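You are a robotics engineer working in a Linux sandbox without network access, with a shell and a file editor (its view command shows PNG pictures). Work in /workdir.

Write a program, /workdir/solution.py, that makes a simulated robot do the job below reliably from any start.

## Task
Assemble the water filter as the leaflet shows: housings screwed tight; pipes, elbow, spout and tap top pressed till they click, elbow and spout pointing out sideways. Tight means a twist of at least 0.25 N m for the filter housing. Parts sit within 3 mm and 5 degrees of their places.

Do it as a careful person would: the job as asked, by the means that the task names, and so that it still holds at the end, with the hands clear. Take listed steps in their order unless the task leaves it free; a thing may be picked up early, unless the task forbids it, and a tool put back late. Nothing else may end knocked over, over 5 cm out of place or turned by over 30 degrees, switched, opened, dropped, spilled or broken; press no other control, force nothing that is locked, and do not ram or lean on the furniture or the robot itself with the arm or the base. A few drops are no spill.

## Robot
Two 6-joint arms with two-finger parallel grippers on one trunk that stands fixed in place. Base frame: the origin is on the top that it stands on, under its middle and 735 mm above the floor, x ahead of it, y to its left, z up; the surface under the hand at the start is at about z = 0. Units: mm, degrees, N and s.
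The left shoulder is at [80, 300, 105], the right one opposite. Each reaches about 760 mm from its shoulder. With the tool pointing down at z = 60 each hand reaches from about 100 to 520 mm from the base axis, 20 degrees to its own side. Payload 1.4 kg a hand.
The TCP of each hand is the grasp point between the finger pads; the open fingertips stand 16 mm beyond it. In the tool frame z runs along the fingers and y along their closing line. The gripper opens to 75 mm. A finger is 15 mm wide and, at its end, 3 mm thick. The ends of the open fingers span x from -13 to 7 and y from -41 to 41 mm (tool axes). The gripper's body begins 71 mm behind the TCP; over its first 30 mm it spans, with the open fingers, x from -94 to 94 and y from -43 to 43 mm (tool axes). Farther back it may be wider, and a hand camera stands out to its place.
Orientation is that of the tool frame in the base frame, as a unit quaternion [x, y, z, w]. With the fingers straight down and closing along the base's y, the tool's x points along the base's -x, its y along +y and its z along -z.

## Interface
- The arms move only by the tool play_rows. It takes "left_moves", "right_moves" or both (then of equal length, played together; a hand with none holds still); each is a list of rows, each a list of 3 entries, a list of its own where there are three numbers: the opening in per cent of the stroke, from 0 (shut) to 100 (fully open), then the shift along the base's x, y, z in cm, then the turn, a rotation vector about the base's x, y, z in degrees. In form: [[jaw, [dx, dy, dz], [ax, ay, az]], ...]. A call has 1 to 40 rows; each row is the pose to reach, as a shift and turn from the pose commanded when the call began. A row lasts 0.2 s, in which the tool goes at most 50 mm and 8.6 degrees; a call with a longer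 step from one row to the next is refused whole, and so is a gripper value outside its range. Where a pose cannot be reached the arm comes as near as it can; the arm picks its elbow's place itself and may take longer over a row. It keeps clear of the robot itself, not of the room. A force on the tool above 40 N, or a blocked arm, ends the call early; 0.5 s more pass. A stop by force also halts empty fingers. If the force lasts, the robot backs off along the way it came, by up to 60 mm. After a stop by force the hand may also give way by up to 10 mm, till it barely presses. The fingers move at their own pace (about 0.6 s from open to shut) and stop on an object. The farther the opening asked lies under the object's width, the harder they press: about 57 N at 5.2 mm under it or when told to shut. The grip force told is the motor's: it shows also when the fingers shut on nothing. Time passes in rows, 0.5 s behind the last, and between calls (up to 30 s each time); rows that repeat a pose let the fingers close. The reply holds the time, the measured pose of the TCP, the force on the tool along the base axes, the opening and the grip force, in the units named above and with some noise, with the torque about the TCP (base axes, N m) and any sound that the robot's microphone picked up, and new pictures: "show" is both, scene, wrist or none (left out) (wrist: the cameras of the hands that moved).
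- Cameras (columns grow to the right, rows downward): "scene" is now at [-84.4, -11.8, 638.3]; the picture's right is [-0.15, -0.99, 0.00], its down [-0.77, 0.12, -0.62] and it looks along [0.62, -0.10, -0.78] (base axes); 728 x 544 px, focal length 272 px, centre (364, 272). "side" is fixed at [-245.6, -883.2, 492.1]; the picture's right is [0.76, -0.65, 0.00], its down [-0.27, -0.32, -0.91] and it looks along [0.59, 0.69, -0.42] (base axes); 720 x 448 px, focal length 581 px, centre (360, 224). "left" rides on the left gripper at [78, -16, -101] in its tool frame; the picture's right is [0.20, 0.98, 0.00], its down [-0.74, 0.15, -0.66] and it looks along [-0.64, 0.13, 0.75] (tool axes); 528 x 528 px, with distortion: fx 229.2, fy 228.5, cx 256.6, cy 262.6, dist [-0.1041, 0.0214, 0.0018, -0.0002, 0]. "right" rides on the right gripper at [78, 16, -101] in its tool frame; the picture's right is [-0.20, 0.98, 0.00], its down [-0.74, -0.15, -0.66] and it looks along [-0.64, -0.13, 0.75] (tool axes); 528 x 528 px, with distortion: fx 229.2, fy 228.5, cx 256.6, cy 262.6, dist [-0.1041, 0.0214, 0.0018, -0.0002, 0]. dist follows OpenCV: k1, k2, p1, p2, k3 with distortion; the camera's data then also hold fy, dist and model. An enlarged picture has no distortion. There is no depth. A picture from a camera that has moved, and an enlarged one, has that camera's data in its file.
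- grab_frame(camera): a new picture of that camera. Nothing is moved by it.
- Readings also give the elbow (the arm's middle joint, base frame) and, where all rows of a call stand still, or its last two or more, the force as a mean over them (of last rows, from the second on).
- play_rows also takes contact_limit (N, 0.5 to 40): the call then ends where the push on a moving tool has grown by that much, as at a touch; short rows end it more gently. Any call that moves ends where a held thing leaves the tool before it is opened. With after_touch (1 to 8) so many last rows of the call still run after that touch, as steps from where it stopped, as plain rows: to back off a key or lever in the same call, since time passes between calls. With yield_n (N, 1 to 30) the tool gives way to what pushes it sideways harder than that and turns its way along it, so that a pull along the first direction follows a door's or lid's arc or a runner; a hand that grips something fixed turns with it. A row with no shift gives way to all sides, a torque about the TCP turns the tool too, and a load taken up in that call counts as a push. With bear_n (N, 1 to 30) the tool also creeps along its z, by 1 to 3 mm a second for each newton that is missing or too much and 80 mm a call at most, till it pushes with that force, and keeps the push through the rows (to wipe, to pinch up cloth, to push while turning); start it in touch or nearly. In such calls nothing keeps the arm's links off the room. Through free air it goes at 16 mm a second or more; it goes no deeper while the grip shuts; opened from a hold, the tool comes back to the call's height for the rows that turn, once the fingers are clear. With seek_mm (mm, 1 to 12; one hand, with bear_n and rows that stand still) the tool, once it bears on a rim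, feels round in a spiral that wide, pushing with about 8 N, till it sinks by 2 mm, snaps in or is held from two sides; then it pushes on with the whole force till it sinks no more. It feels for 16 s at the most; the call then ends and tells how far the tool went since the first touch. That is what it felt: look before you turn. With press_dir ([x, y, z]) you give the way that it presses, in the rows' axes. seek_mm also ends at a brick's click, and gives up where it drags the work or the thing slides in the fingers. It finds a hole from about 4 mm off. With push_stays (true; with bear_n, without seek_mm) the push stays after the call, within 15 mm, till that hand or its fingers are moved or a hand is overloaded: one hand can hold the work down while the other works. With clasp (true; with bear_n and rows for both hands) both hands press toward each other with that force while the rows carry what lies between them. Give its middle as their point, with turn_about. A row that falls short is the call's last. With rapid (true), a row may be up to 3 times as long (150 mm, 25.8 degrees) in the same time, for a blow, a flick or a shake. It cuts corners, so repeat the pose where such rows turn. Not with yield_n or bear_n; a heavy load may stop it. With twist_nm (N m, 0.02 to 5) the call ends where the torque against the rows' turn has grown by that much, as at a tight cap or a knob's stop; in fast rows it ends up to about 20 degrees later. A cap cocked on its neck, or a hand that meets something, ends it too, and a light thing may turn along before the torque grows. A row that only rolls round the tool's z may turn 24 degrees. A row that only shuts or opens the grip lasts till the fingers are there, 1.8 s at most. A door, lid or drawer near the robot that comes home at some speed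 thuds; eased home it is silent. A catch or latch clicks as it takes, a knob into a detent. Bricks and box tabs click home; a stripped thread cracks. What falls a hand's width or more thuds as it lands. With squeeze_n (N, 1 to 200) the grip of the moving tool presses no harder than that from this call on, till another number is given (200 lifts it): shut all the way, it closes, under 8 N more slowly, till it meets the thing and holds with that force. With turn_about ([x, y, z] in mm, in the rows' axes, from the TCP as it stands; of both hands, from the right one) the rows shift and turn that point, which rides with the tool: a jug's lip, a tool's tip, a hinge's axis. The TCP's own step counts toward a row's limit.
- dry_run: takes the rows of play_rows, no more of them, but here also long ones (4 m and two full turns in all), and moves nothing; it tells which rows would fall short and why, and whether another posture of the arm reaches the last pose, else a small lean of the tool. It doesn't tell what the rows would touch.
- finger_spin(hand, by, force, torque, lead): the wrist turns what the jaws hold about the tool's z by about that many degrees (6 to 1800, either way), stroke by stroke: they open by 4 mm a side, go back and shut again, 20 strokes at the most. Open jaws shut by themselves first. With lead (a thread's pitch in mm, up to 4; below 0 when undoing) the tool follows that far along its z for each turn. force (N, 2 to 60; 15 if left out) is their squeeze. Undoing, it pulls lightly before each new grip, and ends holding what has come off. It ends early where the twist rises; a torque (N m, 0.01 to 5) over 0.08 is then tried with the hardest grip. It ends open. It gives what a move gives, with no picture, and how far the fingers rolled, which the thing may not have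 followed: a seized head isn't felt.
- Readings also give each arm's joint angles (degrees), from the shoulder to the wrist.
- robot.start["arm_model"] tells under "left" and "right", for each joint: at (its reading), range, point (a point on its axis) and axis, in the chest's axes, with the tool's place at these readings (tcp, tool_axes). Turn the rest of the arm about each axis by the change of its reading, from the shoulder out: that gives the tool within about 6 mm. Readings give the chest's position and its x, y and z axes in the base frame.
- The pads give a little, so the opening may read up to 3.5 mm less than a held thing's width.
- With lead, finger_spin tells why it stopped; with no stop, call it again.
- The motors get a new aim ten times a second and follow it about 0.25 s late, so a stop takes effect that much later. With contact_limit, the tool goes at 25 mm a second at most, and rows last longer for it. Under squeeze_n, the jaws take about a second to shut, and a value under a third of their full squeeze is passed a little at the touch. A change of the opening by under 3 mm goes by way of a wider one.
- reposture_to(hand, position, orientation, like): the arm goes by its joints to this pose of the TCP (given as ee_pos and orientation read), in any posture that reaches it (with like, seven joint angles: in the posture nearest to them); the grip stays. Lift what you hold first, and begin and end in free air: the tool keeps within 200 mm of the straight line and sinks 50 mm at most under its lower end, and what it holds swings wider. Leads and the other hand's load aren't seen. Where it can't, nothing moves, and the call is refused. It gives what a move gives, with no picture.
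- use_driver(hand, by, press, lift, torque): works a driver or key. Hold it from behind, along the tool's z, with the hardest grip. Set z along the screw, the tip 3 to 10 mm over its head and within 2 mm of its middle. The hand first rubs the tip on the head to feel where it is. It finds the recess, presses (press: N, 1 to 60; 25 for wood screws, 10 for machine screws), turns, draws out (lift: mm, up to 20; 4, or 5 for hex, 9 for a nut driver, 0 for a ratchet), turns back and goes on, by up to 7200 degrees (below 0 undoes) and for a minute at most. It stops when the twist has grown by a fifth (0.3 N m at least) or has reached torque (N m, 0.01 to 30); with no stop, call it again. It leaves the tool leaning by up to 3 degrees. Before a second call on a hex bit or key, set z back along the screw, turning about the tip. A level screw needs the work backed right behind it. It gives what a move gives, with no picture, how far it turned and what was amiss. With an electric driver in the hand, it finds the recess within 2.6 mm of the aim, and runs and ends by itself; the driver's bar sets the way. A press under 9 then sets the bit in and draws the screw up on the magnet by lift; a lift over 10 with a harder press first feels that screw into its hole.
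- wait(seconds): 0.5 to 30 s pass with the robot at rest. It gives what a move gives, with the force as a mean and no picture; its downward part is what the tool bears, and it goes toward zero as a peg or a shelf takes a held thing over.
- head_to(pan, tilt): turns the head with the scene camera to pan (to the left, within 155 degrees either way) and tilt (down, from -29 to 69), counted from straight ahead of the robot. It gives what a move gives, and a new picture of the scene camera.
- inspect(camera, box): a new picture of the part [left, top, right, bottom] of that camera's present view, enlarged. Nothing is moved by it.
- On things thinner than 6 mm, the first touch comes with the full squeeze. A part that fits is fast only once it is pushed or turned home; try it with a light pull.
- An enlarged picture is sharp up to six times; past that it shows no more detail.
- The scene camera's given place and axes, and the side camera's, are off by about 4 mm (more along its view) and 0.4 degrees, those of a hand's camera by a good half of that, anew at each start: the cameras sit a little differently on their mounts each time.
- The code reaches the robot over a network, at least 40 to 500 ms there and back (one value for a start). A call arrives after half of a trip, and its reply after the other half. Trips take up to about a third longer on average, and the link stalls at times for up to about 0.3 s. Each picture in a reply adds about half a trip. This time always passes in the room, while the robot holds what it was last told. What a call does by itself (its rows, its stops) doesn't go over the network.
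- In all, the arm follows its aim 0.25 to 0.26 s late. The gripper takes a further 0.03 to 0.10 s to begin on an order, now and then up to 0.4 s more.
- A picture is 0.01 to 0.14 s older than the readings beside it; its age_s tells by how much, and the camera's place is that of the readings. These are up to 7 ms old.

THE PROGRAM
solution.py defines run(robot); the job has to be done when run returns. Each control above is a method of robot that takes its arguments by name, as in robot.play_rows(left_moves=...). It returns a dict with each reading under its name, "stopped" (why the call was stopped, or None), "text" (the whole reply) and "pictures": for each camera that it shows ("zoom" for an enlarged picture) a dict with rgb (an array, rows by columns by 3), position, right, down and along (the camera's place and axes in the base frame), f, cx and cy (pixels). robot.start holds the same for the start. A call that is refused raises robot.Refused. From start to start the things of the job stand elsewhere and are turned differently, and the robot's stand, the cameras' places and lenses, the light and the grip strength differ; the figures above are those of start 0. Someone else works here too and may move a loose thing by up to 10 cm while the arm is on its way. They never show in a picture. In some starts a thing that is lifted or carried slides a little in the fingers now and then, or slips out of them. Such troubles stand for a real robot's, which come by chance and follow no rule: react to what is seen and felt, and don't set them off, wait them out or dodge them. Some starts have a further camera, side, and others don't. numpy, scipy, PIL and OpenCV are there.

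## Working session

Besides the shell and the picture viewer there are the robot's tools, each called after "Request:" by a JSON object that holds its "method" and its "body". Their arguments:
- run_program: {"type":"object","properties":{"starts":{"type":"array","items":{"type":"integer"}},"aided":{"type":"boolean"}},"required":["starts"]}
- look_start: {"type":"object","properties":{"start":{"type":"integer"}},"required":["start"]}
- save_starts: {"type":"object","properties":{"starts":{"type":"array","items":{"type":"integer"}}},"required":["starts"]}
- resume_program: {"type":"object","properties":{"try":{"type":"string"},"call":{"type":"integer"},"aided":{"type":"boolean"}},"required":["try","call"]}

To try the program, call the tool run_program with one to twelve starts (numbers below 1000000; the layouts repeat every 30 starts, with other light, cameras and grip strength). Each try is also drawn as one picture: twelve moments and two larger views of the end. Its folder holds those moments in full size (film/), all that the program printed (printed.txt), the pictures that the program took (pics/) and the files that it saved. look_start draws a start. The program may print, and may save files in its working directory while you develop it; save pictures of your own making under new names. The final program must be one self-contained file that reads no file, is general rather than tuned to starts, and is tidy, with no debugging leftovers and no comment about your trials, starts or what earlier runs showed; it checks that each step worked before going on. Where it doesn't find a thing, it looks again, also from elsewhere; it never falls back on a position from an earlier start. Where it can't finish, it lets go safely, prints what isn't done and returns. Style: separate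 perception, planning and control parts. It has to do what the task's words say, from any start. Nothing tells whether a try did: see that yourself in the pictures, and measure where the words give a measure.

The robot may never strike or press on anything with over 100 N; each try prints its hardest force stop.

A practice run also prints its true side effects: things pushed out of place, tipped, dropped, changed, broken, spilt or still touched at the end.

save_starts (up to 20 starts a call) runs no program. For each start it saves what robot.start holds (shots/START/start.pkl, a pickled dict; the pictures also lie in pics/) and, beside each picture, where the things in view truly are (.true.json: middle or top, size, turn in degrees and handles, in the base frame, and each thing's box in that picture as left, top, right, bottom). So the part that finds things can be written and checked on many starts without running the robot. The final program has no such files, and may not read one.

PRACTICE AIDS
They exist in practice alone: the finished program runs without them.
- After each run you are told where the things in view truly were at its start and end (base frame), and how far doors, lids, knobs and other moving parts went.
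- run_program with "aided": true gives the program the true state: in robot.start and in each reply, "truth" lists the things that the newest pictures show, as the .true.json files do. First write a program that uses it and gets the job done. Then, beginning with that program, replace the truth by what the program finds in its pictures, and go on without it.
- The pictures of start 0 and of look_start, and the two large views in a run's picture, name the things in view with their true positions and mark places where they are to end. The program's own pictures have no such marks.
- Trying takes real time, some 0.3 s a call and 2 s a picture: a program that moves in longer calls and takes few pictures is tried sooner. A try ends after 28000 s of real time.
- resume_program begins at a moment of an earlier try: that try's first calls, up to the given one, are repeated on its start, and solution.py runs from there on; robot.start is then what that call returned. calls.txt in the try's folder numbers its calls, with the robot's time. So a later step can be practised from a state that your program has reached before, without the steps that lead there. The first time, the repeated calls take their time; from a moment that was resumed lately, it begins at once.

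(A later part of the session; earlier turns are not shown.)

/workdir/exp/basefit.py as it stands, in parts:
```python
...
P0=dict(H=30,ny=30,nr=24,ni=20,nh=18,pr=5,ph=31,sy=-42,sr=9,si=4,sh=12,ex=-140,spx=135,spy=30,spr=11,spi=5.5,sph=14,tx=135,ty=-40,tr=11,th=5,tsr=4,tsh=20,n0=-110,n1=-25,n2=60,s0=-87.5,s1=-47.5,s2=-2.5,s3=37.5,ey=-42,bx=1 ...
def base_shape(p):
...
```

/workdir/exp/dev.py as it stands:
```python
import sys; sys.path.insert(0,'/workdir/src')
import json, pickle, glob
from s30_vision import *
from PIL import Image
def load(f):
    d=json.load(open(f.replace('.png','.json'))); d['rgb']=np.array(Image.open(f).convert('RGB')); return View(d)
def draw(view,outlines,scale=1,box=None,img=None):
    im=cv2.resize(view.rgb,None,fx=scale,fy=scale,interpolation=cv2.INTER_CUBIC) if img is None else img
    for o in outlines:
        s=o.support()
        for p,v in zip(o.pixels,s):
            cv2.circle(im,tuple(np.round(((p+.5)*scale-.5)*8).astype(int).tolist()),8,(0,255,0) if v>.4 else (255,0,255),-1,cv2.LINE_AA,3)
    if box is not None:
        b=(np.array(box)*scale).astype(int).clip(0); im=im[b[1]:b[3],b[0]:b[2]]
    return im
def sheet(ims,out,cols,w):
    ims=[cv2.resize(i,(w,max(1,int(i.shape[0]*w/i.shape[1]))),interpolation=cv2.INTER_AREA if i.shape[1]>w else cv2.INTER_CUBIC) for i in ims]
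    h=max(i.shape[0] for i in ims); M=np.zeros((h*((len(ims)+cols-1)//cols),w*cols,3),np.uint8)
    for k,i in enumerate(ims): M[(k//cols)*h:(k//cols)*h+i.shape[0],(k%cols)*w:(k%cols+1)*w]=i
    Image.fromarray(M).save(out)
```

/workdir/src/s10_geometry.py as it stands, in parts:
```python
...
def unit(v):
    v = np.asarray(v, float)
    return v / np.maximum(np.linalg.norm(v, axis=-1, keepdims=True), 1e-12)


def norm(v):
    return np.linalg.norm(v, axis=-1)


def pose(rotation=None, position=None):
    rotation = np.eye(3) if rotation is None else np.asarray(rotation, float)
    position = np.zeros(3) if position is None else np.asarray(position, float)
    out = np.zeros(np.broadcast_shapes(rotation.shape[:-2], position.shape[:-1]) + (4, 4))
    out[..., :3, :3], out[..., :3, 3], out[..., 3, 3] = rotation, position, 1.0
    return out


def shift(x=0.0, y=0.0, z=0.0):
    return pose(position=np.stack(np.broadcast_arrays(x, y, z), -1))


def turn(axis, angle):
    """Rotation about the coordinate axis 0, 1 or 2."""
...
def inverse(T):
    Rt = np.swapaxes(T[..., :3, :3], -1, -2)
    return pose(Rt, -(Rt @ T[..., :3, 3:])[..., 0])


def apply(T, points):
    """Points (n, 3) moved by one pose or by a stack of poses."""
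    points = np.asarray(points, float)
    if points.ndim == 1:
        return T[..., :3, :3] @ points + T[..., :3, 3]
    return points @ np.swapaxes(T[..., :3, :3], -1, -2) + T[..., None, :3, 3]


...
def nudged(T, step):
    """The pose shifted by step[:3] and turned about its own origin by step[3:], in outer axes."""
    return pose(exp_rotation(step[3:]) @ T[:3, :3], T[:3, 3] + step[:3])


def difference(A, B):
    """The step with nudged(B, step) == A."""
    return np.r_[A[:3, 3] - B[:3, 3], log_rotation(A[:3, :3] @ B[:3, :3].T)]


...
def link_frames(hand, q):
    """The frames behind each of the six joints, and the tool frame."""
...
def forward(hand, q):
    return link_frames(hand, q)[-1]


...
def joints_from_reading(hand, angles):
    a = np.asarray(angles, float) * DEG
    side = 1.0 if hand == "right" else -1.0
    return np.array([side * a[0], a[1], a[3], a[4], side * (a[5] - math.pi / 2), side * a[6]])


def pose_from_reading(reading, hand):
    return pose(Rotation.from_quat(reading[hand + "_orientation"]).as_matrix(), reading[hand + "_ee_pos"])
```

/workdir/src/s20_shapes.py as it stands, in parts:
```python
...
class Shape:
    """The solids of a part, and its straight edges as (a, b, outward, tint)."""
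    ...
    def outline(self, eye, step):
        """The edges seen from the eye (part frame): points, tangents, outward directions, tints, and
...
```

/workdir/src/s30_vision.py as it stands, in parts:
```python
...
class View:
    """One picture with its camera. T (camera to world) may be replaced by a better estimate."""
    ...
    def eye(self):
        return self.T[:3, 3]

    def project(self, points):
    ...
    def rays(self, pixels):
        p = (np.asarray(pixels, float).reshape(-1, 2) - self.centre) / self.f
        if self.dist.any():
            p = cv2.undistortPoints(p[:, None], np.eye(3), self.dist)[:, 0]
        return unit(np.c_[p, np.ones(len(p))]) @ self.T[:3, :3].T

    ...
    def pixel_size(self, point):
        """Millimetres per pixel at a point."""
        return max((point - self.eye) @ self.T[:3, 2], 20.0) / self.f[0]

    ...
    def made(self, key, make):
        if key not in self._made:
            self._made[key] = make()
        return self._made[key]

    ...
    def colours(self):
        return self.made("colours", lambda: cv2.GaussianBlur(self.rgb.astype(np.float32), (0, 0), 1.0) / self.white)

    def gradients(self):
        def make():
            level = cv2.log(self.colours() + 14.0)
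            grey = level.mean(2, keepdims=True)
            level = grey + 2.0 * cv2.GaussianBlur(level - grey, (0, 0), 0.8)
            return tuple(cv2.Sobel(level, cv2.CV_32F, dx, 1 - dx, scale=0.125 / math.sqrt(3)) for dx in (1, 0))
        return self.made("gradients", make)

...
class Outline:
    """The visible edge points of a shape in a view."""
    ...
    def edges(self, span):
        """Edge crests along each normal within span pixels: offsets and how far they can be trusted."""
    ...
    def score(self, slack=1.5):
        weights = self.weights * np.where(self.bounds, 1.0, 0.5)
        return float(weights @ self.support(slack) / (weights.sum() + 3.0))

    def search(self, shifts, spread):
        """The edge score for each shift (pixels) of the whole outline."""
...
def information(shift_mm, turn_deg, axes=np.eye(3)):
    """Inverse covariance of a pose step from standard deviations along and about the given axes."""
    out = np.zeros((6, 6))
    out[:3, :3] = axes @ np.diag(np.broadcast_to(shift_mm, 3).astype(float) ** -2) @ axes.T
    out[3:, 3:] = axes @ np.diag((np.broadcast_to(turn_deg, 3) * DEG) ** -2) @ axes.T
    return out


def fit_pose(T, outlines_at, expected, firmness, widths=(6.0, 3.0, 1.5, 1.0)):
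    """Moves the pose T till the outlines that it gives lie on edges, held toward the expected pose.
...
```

View /workdir/v/a.png

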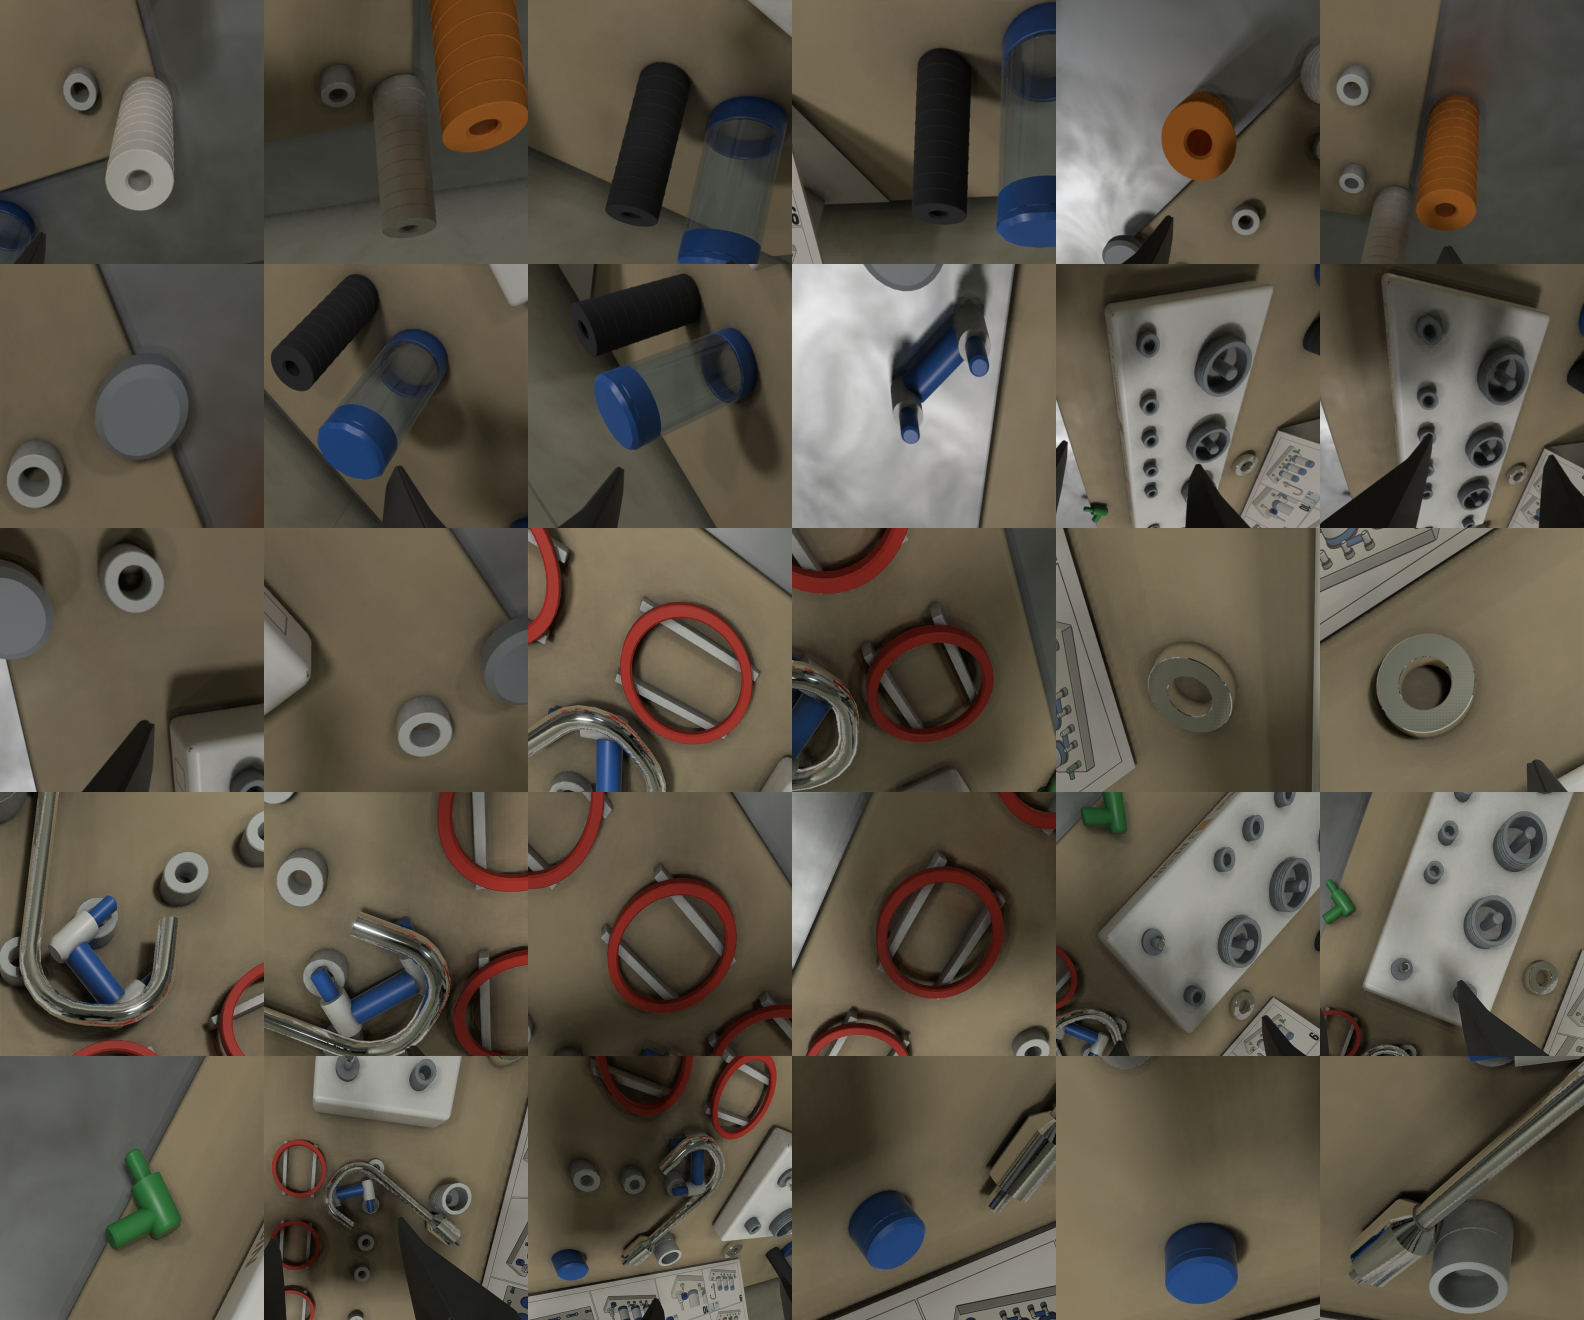

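View /workdir/v/b.png

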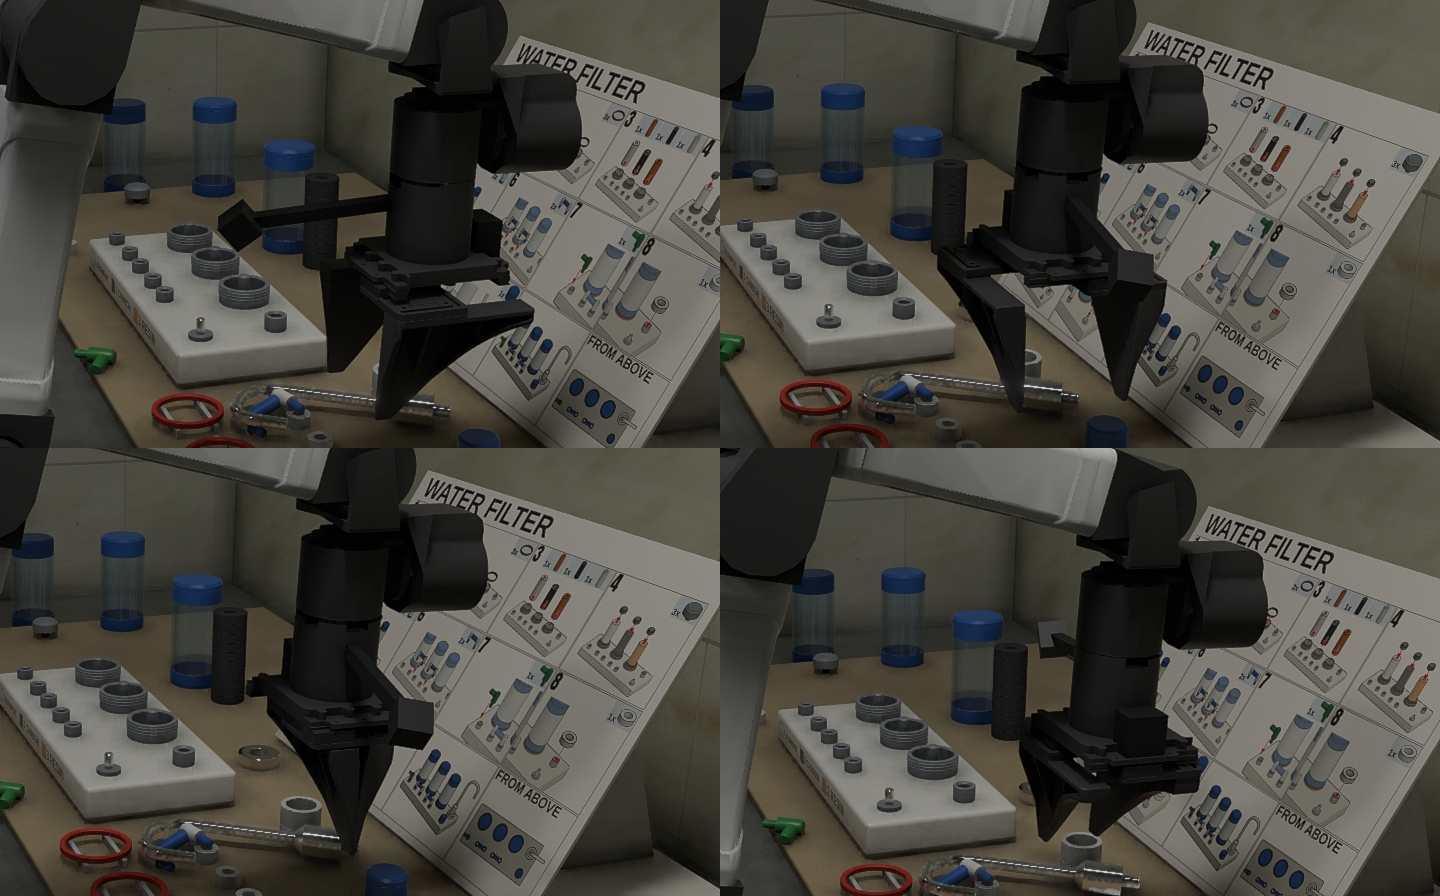

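```bash
cd /workdir; python3 - <<'E'
import sys; sys.path.insert(0,'exp')
from dev import *
L=pickle.load(open('runs/005_start16/log.pkl','rb'))+pickle.load(open('runs/005_start19/log.pkl','rb'))
print([(i,l[0][:9]) for i,l in enumerate(L)])
sheet([l[3]['rgb'] for l in L],'v/a.png',6,240)
L=pickle.load(open('runs/005_start1/log.pkl','rb'))
sheet([L[i][3]['rgb'] for i in (11,23,29,30,33,35)],'v/b.png',3,528)
E
```

```text
[(0, 'grey top '), (1, 'grey top '), (2, 'grey top '), (3, 'grey top '), (4, 'grey top '), (5, 'grey top '), (6, 'filter ho'), (7, 'filter ho'), (8, 'filter ho'), (9, 'blue link'), (10, 'blue link'), (11, 'blue link'), (12, 'grey top '), (13, 'grey top '), (14, 'grey top '), (15, 'chrome tr'), (16, 'chrome tr'), (17, 'blue link')]
```

View /workdir/v/a.png

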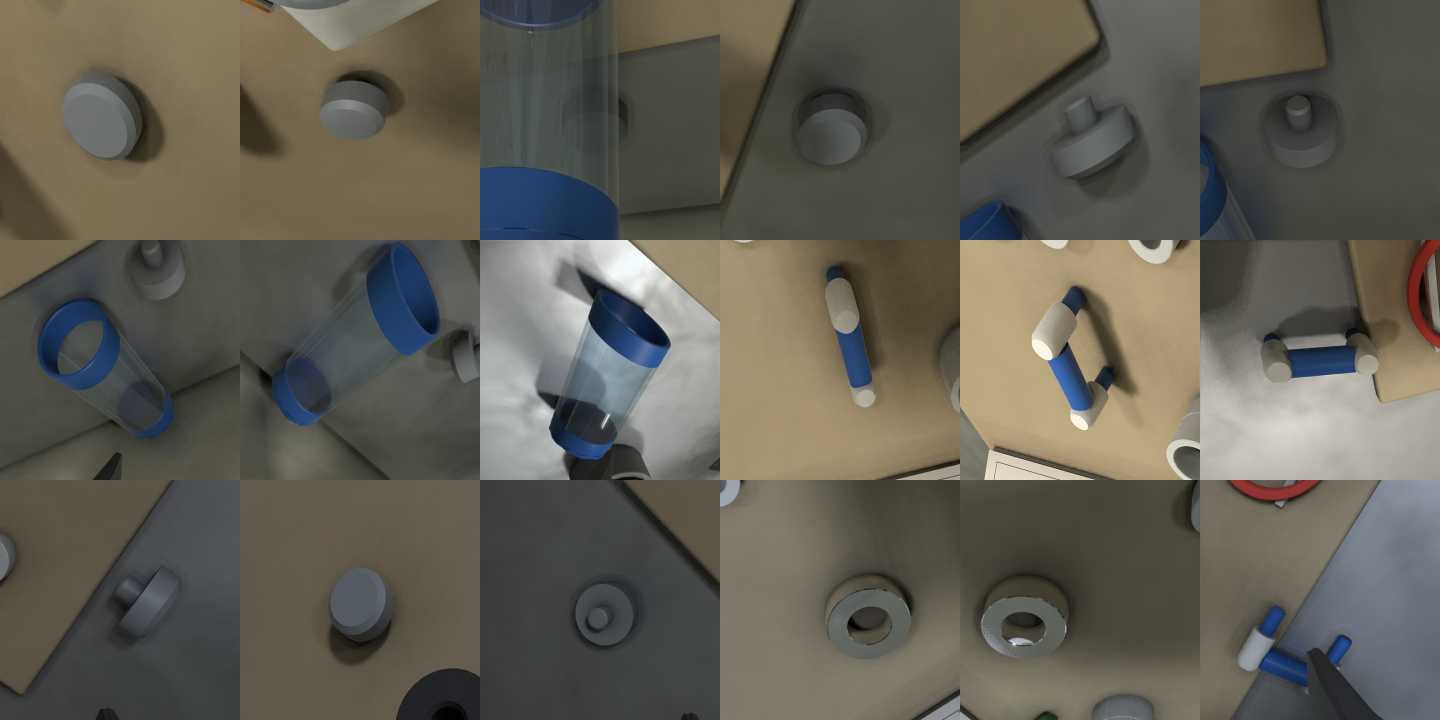

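View /workdir/v/b.png

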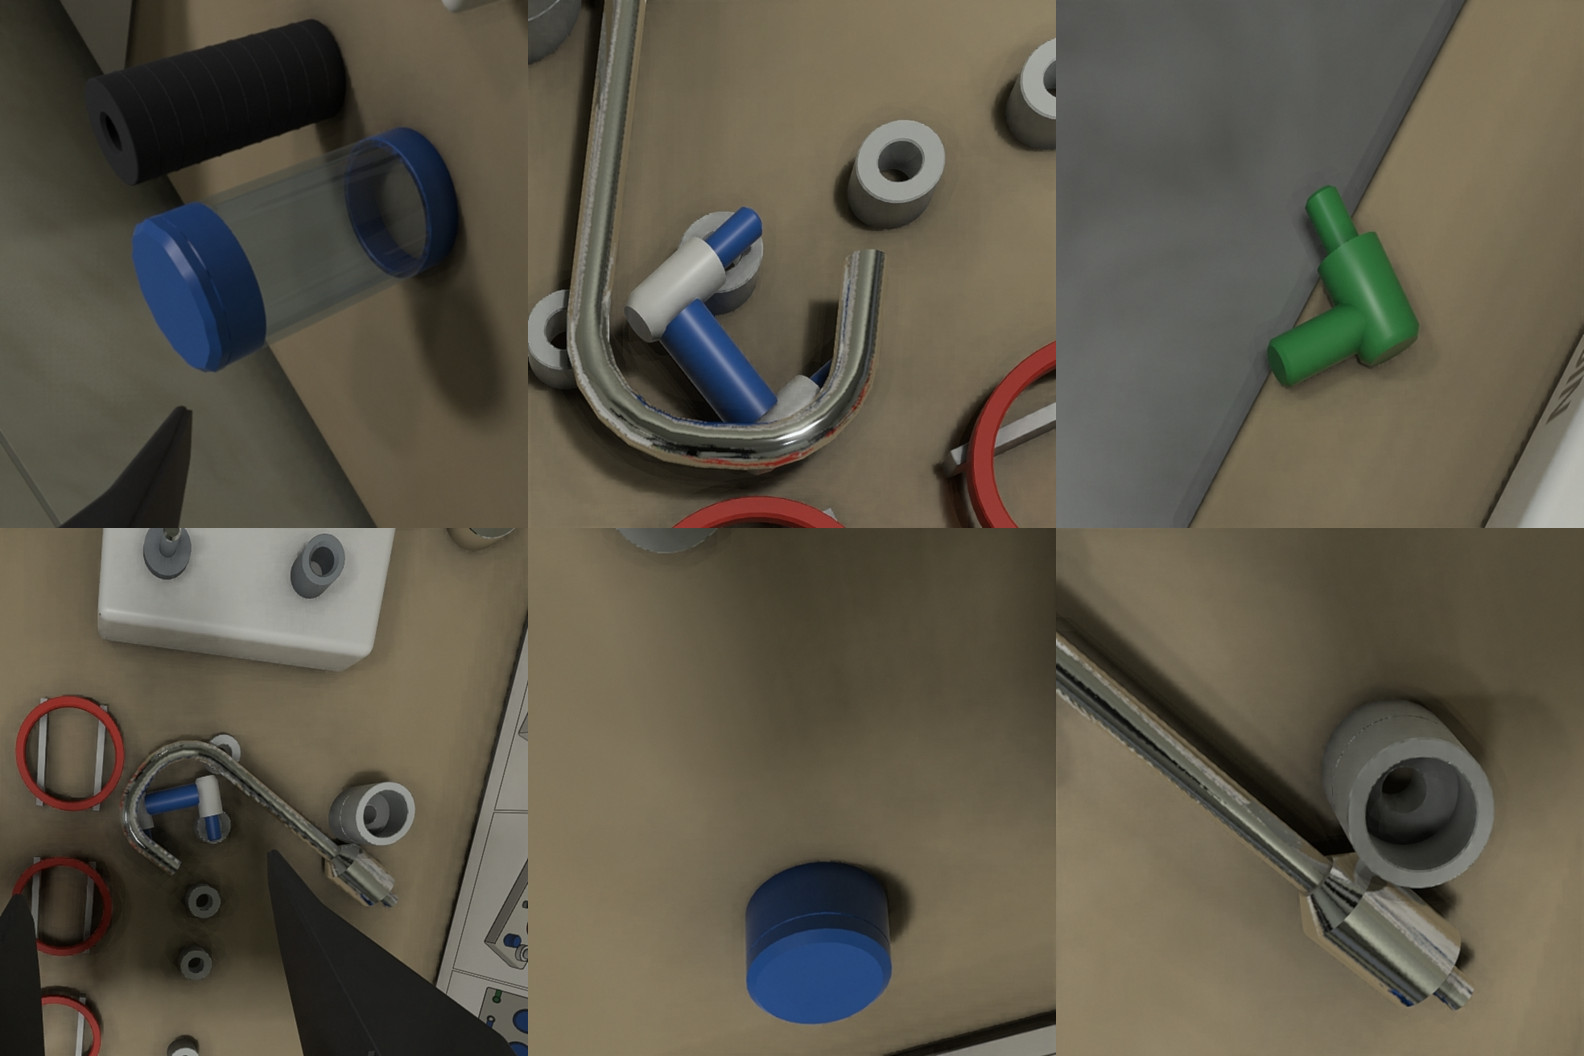

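```bash
cd /workdir; cat > exp/dims.py <<'E'
from dev import *
from scipy.spatial import cKDTree
def optimise(make,p,free,items,widths=(4,3,2,2,1.5,1.5,1,1),spacing=4,prior=2.0,verbose=True):
    """items: list of dict(views=[...],T=pose,firm=6x6,exp=pose)"""
    p=dict(p); n=len(free)
    for width in widths:
        sh=make(p); alt=[make({**p,k:p[k]+0.02}) for k in free]
        H=np.eye(n)/prior**2; g=np.zeros(n)
        for it in items:
            it['T'],_=fit_pose(it['T'],lambda T:[Outline(v,sh,T,spacing=spacing) for v in it['views']],it['exp'],it['firm'],(width,))
            T=it['T']; Js=[];ws=[];es=[]
            for v in it['views']:
                o=Outline(v,sh,T,spacing=spacing)
                if len(o)<5: continue
                off,tr=o.edges(int(2.5*width)+2); b=tr*np.exp(-.5*(off/width)**2); tot=b.sum(1); aim=(b*off).sum(1)/(tot+1e-9)
                w=o.weights*tot/(tot+.15)/width**2
                size=v.pixel_size(apply(T,sh.middle)); step=2.0**(round(2*math.log2(np.clip(spacing*size,.7,8)))/2)
                cols=[]
                for a in alt:
                    pts=a.outline(apply(inverse(T),v.eye),step)[0]; d,i=cKDTree(pts).query(o.local)
                    cols.append(np.where(d<.08,np.sum(((pts[i]-o.local)@T[:3,:3].T)*o.pull,1)/.02,0))
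                Js.append(np.c_[o.pull,np.cross(o.points-T[:3,3],o.pull),np.array(cols).T]); ws.append(w); es.append(aim)
            if not Js: continue
            J=np.concatenate(Js);w=np.concatenate(ws);e=np.concatenate(es)
            A=(J.T*w)@J; b=(J.T*w)@e; A[:6,:6]+=it['firm']; b[:6]-=it['firm']@difference(T,it['exp'])
            K=A[6:,:6]@np.linalg.inv(A[:6,:6]); H+=A[6:,6:]-K@A[:6,6:]; g+=b[6:]-K@b[:6]
        d=np.linalg.solve(H,g)*1.3
        for k,x in zip(free,d): p[k]+=float(np.clip(x,-1.5,1.5))
    sh=make(p)
    if verbose: print({k:round(p[k],2) for k in p}); print([round(Outline(v,sh,it['T']).score(1.2),2) for it in items for v in it['views']])
    return p
def show(make,p,items,out,cols=3,w=500,crop=True):
    sh=make(p); ims=[]
    for it in items:
        for v in it['views']:
            o=Outline(v,sh,it['T'],spacing=6)
            if len(o)==0: continue
            c=(o.pixels.max(0)+o.pixels.min(0))/2; r=np.ptp(o.pixels,axis=0).max()/2+20
            ims.append(draw(v,[o],2,np.r_[c-r,c+r] if crop else None))
    if out: sheet(ims,out,cols,w)
    return ims
E
cat > exp/basefit2.py <<'E'
from dims import *
from basefit import base_shape,P0
def coarse(view,shape,T,deg=6):
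    best=(-1,); m=int(view.f[0]*deg*DEG); st=max(2,m//16)
    g=np.arange(-m,m+1,st); sh=np.stack(np.meshgrid(g,g),-1).reshape(-1,2).astype(float)
    T0=view.T.copy(); c=apply(T,shape.middle)
    for roll in np.arange(-4.5,4.6,1.5):
      for dz in (-10,0,10):
        w=unit(c-T0[:3,3]); view.T=nudged(T0,np.r_[w*dz,w*roll*DEG]); o=Outline(view,shape,T,spacing=6)
        s=o.search(sh,st); k=s.argmax()
        if s[k]>best[0]:
            u=view.project(c); a=view.rays(u)[0]; b=view.rays(u+sh[k])[0]
            best=(s[k],nudged(view.T,np.r_[0,0,0,np.cross(b,a)]))
    view.T=best[1]; return best[0]
def make(p):
    s=base_shape(p).solids; X,Y=p['bx'],p['by']; ox,oy=p['ox'],p['oy']; d=p['drop']
    lines=[((ox-X+6,oy+s_*Y,-d),(ox+X-6,oy+s_*Y,-d),(0,s_,0),(0,0,1),NEUTRAL) for s_ in(1,-1)]+[((ox+s_*X,oy-Y+6,-d),(ox+s_*X,oy+Y-6,-d),(s_,0,0),(0,0,1),NEUTRAL) for s_ in(1,-1)]
    return Shape(s,lines)
if __name__=='__main__':
    L=pickle.load(open('runs/005_start1/log.pkl','rb')); B=shift(350,102,42)@turn(2,-90*DEG)
    p=dict(P0,ox=0,oy=0,drop=1,bx=164,by=69,sr=8.5,sh=10,ph=29)
    views=[View(l[3]) for l in L if l[0] in('filter base','baseL','baseR')]+[load('runs/003_start1/pics/007_zoom.png')]
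    items=[]
    for v in views:
        coarse(v,make(p),B); items.append(dict(views=[v],T=B.copy(),exp=B,firm=information(30,10)))
        items[-1]['T'],_=fit_pose(B,lambda T:[Outline(v,make(p),T)],B,information(30,10),(8,6,4))
    free=[k for k in p if k not in('H','n0','n2','ny')]
    p=optimise(make,p,free,items,(5,4,4,3,3,3,2,2,2,1.5,1.5,1.5,1,1,1,1))
    show(make,p,[items[i] for i in (3,7,9)],'v/a.png',3,620,False)
E
time python3 exp/basefit2.py
```

```text
{'H': 30, 'ny': 30, 'nr': 23.73, 'ni': 19.32, 'nh': 16.76, 'pr': 5.41, 'ph': 23.98, 'sy': -40.98, 'sr': 8.42, 'si': 4.22, 'sh': 9.48, 'ex': -140.08, 'spx': 134.88, 'spy': 32.99, 'spr': 9.91, 'spi': 5.25, 'sph': 12.65, 'tx': 134.93, 'ty': -37.07, 'tr': 10.97, 'th': 3.41, 'tsr': 3.56, 'tsh': 16.39, 'n0': -110, 'n1': -24.97, 'n2': 60, 's0': -87.52, 's1': -47.53, 's2': -2.55, 's3': 37.39, 'ey': -41.09, 'bx': 164.51, 'by': 69.82, 'ox': 0.33, 'oy': 2.36, 'drop': 2.7}
[0.7, 0.75, 0.73, 0.66, 0.7, 0.78, 0.79, 0.84, 0.79, 0.87]
real	0m23.294s
user	0m29.178s
sys	0m0.524s
```

View /workdir/v/a.png

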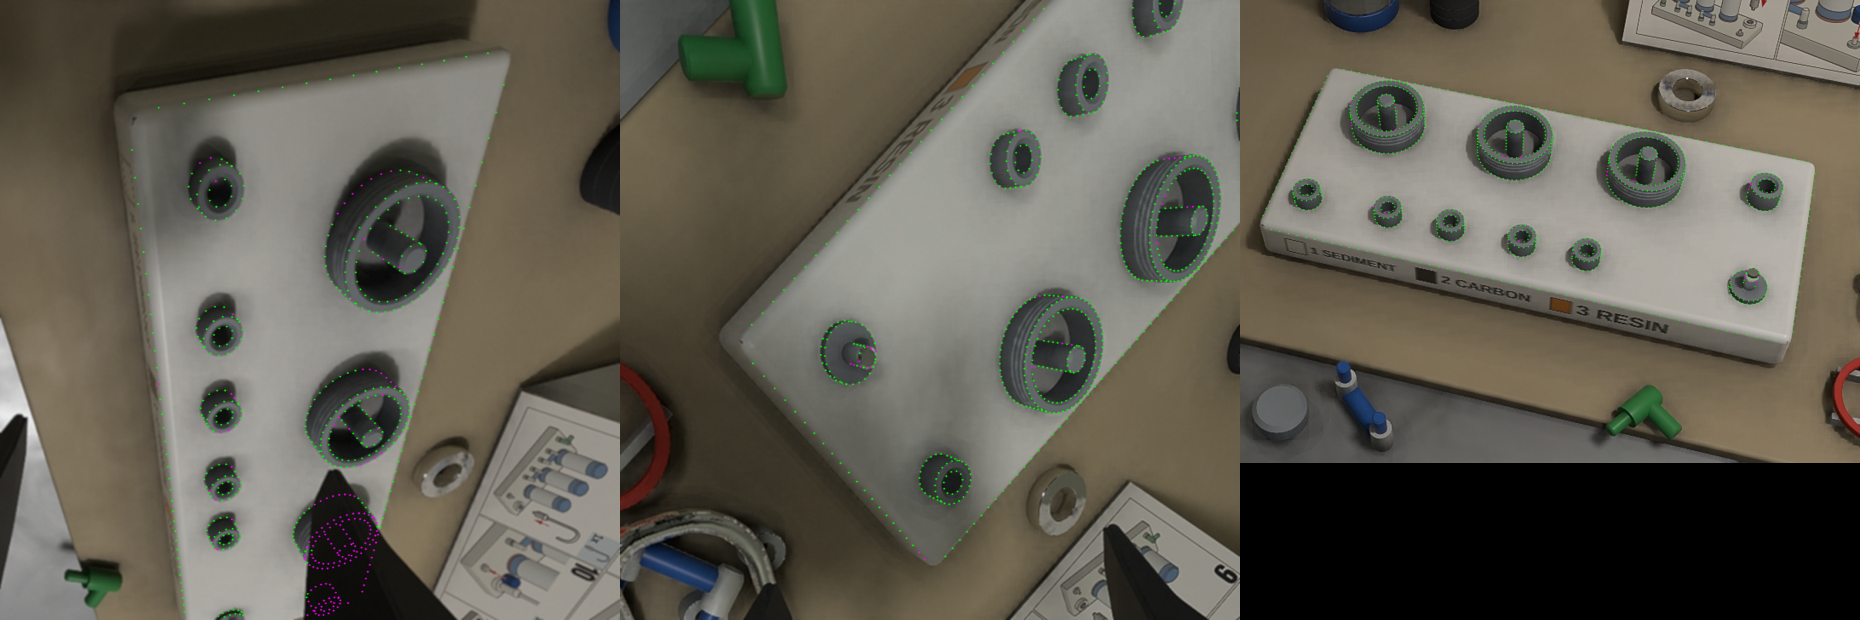

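```bash
cd /workdir; python3 - <<'E'
import re
s=open('src/s30_vision.py').read()
old=s[s.index("            level = cv2.log("):s.index('        return self.made("gradients", make)')]
new='''            colours = self.colours()
            scale = 0.125 / math.sqrt(3) / (cv2.blur(colours, (7, 7)) + 14.0)
            vivid = (2.0 * np.eye(3) - 1.0 / 3.0).astype(np.float32)
            return tuple(cv2.transform(cv2.Sobel(colours, cv2.CV_32F, dx, 1 - dx) * scale, vivid) for dx in (1, 0))
'''
open('src/s30_vision.py','w').write(s.replace(old,new))
E
cat > exp/basefit3.py <<'E'
from basefit2 import *
p={'H': 30, 'ny': 27, 'nr': 23.73, 'ni': 19.32, 'nh': 16.76, 'pr': 5.41, 'ph': 23.98, 'sy': -44, 'sr': 8.42, 'si': 4.22, 'sh': 9.48, 'ex': -140, 'spx': 135, 'spy': 30, 'spr': 9.91, 'spi': 5.25, 'sph': 12.65, 'tx': 135, 'ty': -40, 'tr': 10.97, 'th': 3.41, 'tsr': 3.56, 'tsh': 16.39, 'n0': -110, 'n1': -25, 'n2': 60, 's0': -87.5, 's1': -47.5, 's2': -2.5, 's3': 37.5, 'ey': -44, 'bx': 164.51, 'by': 69.82, 'ox': 0, 'oy': 0, 'drop': 2.7}
L=pickle.load(open('runs/005_start1/log.pkl','rb')); B=shift(350,102,48.7)@turn(2,-90*DEG)
views=[View(l[3]) for l in L if l[0] in('filter base','baseL','baseR')]+[load('runs/003_start1/pics/007_zoom.png')]
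items=[]
for v in views:
    coarse(v,make(p),B); items.append(dict(views=[v],T=B.copy(),exp=B,firm=information(30,10)))
    items[-1]['T'],_=fit_pose(B,lambda T:[Outline(v,make(p),T)],B,information(30,10),(8,6,4))
p=optimise(make,p,'nr ni nh pr ph sr si sh spr spi sph tr th tsr tsh bx by oy drop'.split(),items,(3,2,1.5,1,1,1,1))
p['oy']=0;sh=make(p); out=[]
for run,y in (('004_start1',102),('004_start8',2),('004_start14',-98)):
    B=shift(350,y,48.7)@turn(2,-90*DEG)
    for h,q,r in pickle.load(open(f'runs/{run}/log.pkl','rb')):
        v=View(r['pictures'][h])
        if len(Outline(v,sh,B))<60: continue
        s0=coarse(v,sh,B,9)
        T,G=fit_pose(B,lambda T:[Outline(v,sh,T,spacing=3)],B,information(30,10),(4,3,2,1.5,1,1))
        v.T=B@inverse(T)@v.T; o=Outline(v,sh,B,spacing=3)
        out.append((run,h,B,v.T.copy(),v.told,{k:x for k,x in r.items() if k!='pictures'},o.score(1),G,q))
pickle.dump(out,open('exp/basefit.pkl','wb')); print(len(out),np.percentile([o[6] for o in out],[5,25,50,75]))
E
python3 exp/basefit3.py
cat > exp/kinfit.py <<'E'
from dev import *
from scipy.optimize import least_squares
D=pickle.load(open('exp/basefit.pkl','rb'))
MASS=[(1,(0,0,132),1.3),(2,(-50,0,130),1.0),(3,(0,0,50),.45),(4,(0,0,10),.4),(5,(0,0,80),.7)]
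def torque(h,q):
    F=link_frames(h,q); t=np.zeros(6)
    for l,c,m in MASS:
        p=apply(F[l],np.array(c,float))
        for j in range(l+1): t[j]+=np.cross(p-F[j][:3,3],[0,0,-9.81*m])@F[j][:3,JOINT_AXES[j]]/1000
    return t
def fit(data,use,show=False):
    names=dict(off=6,cam=6,foot=6,flex=6,lash=6,lag=6,gain=6,tip=3)
    idx={};n=0
    for k in use: idx[k]=slice(n,n+names[k]); n+=names[k]
    def model(x,d,pre):
        h=d[1]; q,tq,lag,C=pre; g=lambda k:x[idx[k]] if k in idx else np.zeros(names[k])
        qq=q+DEG*(g('off')+g('flex')*tq+g('lash')*np.tanh(tq/.05)+g('lag')*lag+g('gain')*(q-np.array([0,0,1.6,1,0,0])))
        T=forward(h,qq)@nudged(np.eye(4),np.r_[g('tip'),0,0,0])@C@nudged(np.eye(4),g('cam')*[1,1,1,DEG*.1,DEG*.1,DEG*.1])
        F=pose(position=ARM_FOOT[h]); return F@nudged(np.eye(4),g('foot')*[1,1,1,DEG*.3,DEG*.3,DEG*.3])@inverse(F)@T
    pres=[]
    for d in data:
        M=pose_from_reading(d[5],d[1]); q=joints_from_reading(d[1],d[5][d[1]+'_joint angles']); pres.append((q,torque(d[1],q),np.clip((d[8]-q)/DEG,-1,1),inverse(forward(d[1],q))@d[4]))
    C=np.mean([p[3] for p in pres],0); u,_,vt=np.linalg.svd(C[:3,:3]); C[:3,:3]=u@vt; pres=[p[:3]+(C,) for p in pres]
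    def err(x): return np.array([difference(model(x,d,p)@inverse(d[3])@d[2],d[2]) for d,p in zip(data,pres)])
    f=lambda x:np.r_[(err(x)*[1,1,1,1/(.3*DEG),1/(.3*DEG),1/(.3*DEG)]).ravel(),x/3]
    s=least_squares(f,np.zeros(n),loss='soft_l1'); e=err(s.x)
    print('   ',' '.join(use).ljust(28),'med pos',np.median(norm(e[:,:3])).round(2),'p85',np.percentile(norm(e[:,:3]),85).round(2),'rot',(np.median(norm(e[:,3:]))/DEG).round(2),' '.join(f'{k}{s.x[idx[k]].round(2)}' for k in use) if show else '')
if __name__=='__main__':
  np.set_printoptions(suppress=True,linewidth=250)
  for run,h in (('004_start1','left'),('004_start1','right'),('004_start8','left'),('004_start8','right')):
    data=[d for d in D if d[0]==run and d[1]==h and d[6]>.5]
    e=np.array([difference(d[3]@inverse(d[4])@pose_from_reading(d[5],h),pose_from_reading(d[5],h)) for d in data])
    print(run,h,len(data),'tcp err',np.percentile(norm(e[:,:3]),[10,50,90]).round(1),(np.percentile(norm(e[:,3:]),[10,50,90])/DEG).round(1))
    for use in (['off'],['off','cam'],['off','cam','foot'],['off','cam','flex'],['off','cam','lash'],['off','cam','lag'],['off','cam','gain']): fit(data,use,use==['off','cam'])
    fit(data,['off','cam','foot','flex','lash','lag','gain'],True)
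E
python3 exp/kinfit.py
```

```text
{'H': 30, 'ny': 27, 'nr': 23.73, 'ni': 19.4, 'nh': 16.88, 'pr': 5.41, 'ph': 24.07, 'sy': -44, 'sr': 8.43, 'si': 4.31, 'sh': 9.59, 'ex': -140, 'spx': 135, 'spy': 30, 'spr': 9.9, 'spi': 5.33, 'sph': 12.76, 'tx': 135, 'ty': -40, 'tr': 10.97, 'th': 3.5, 'tsr': 3.6, 'tsh': 16.39, 'n0': -110, 'n1': -25, 'n2': 60, 's0': -87.5, 's1': -47.5, 's2': -2.5, 's3': 37.5, 'ey': -44, 'bx': 164.7, 'by': 69.85, 'ox': 0, 'oy': -0.48, 'drop': 2.89}
[0.72, 0.76, 0.74, 0.66, 0.71, 0.78, 0.8, 0.84, 0.78, 0.87]
144 [0.49595877 0.58874447 0.62437745 0.66412264]
004_start1 left 21 tcp err [4.  6.4 8.2] [1.6 1.8 2.3]
    off                          med pos 3.29 p85 3.76 rot 0.38 
    off cam                      med pos 1.36 p85 2.32 rot 0.24 off[ 0.51 -0.57  0.87 -0.81  1.29 -1.21] cam[-3.21  3.22 -3.22  2.13  1.03  1.46]
    off cam foot                 med pos 0.89 p85 1.39 rot 0.26 
    off cam flex                 med pos 1.16 p85 1.79 rot 0.27 
    off cam lash                 med pos 1.34 p85 2.39 rot 0.26 
    off cam lag                  med pos 1.51 p85 2.15 rot 0.21 
    off cam gain                 med pos 1.23 p85 1.7 rot 0.27 
    off cam foot flex lash lag gain med pos 0.69 p85 1.05 rot 0.21 off[ 0.4   1.38 -0.83 -0.1   1.44 -1.43] cam[-2.92  0.34  0.66  2.87  0.74  1.11] foot[-1.89  3.36 -0.28  0.06 -1.98  0.12] flex[-0.   -0.17  0.21  0.18  0.44  0.  ] lash[ 0.    0.04 -0.83 -0.08  0.12  0.  ] lag[-0.28 -0.    0.01 -0.04  0.02 -0.15] gain[-0.04  1.39 -0.04 -0.06 -0.02  0.06]
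004_start1 right 24 tcp err [ 7.9 11.9 17.7] [2.  3.8 4.6]
    off                          med pos 4.03 p85 6.11 rot 0.6 
    off cam                      med pos 2.43 p85 3.6 rot 0.5 off[-0.96  0.53 -0.39  2.45 -0.39 -2.6 ] cam[-0.96 -1.7   0.42  1.62 -2.95 -2.34]
    off cam foot                 med pos 1.33 p85 2.21 rot 0.25 
    off cam flex                 med pos 1.91 p85 3.21 rot 0.44 
    off cam lash                 med pos 2.42 p85 3.46 rot 0.48 
    off cam lag                  med pos 2.18 p85 3.27 rot 0.44 
    off cam gain                 med pos 1.9 p85 3.28 rot 0.41 
    off cam foot flex lash lag gain med pos 1.03 p85 1.67 rot 0.25 off[ 0.   -0.19  0.23  0.84 -0.7  -1.65] cam[-0.97 -0.76 -1.58  1.01 -3.46 -2.52] foot[10.85 -1.79  0.87  0.02 -3.32  0.  ] flex[-0.    0.18  0.03  0.44 -0.05 -0.  ] lash[-0.   -0.19  0.23  0.84  0.08 -0.  ] lag[-0.22  0.01  0.05  0.06  0.01 -0.19] gain[-0.19 -1.66 -0.44 -0.15 -0.27  0.06]
004_start8 left 24 tcp err [1.5 2.9 6.1] [1.1 1.9 2.7]
    off                          med pos 3.28 p85 4.27 rot 0.72 
    off cam                      med pos 1.83 p85 3.21 rot 0.52 off[ 0.36  0.82 -0.91  1.6  -0.42  0.95] cam[-3.01 -1.18 -0.45 -3.86  0.69  1.49]
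    off cam foot                 med pos 0.98 p85 2.02 rot 0.3 
    off cam flex                 med pos 1.75 p85 3.04 rot 0.5 
    off cam lash                 med pos 1.79 p85 3.18 rot 0.46 
    off cam lag                  med pos 1.44 p85 2.9 rot 0.48 
    off cam gain                 med pos 1.65 p85 3.21 rot 0.44 
    off cam foot flex lash lag gain med pos 0.84 p85 1.46 rot 0.28 off[-0.19  0.73 -0.86  0.67 -0.2   0.2 ] cam[-2.77 -0.29 -0.1  -2.46  0.45  1.06] foot[ 5.72  1.3   1.63 -0.06 -4.9  -0.06] flex[ 0.   -0.01  0.31  0.34 -0.84 -0.  ] lash[-0.    0.73 -0.86  0.12  0.05  0.  ] lag[-0.32 -0.03 -0.01 -0.02 -0.11 -0.1 ] gain[-0.21  0.12 -0.01  0.4  -0.78  0.  ]
004_start8 right 24 tcp err [ 5.   8.2 13.1] [1.7 2.  2.3]
    off                          med pos 4.96 p85 6.77 rot 0.82 
    off cam                      med pos 1.55 p85 3.07 rot 0.68 off[ 0.67 -0.37  1.01 -2.3   0.09  0.99] cam[ 1.13  1.93 -7.74 -4.74 -0.73 -0.85]
    off cam foot                 med pos 1.16 p85 1.97 rot 0.34 
    off cam flex                 med pos 1.42 p85 2.32 rot 0.8 
    off cam lash                 med pos 1.45 p85 2.98 rot 0.68 
    off cam lag                  med pos 1.56 p85 2.86 rot 0.78 
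    off cam gain                 med pos 1.29 p85 2.07 rot 0.79 
    off cam foot flex lash lag gain med pos 0.69 p85 1.17 rot 0.3 off[ 0.24  0.31  0.07 -0.83 -0.07  0.87] cam[-0.74  0.62 -1.72 -0.33  0.63  0.87] foot[-4.71 -0.07  0.51  0.01 -3.83  0.07] flex[-0.    0.03  0.03  0.03  1.17  0.  ] lash[-0.   -0.03  0.07 -1.05  0.07 -0.  ] lag[-0.25  0.04  0.01 -0.02 -0.01 -0.23] gain[-0.13 -0.05 -0.18 -0.43 -0.    0.02]
```

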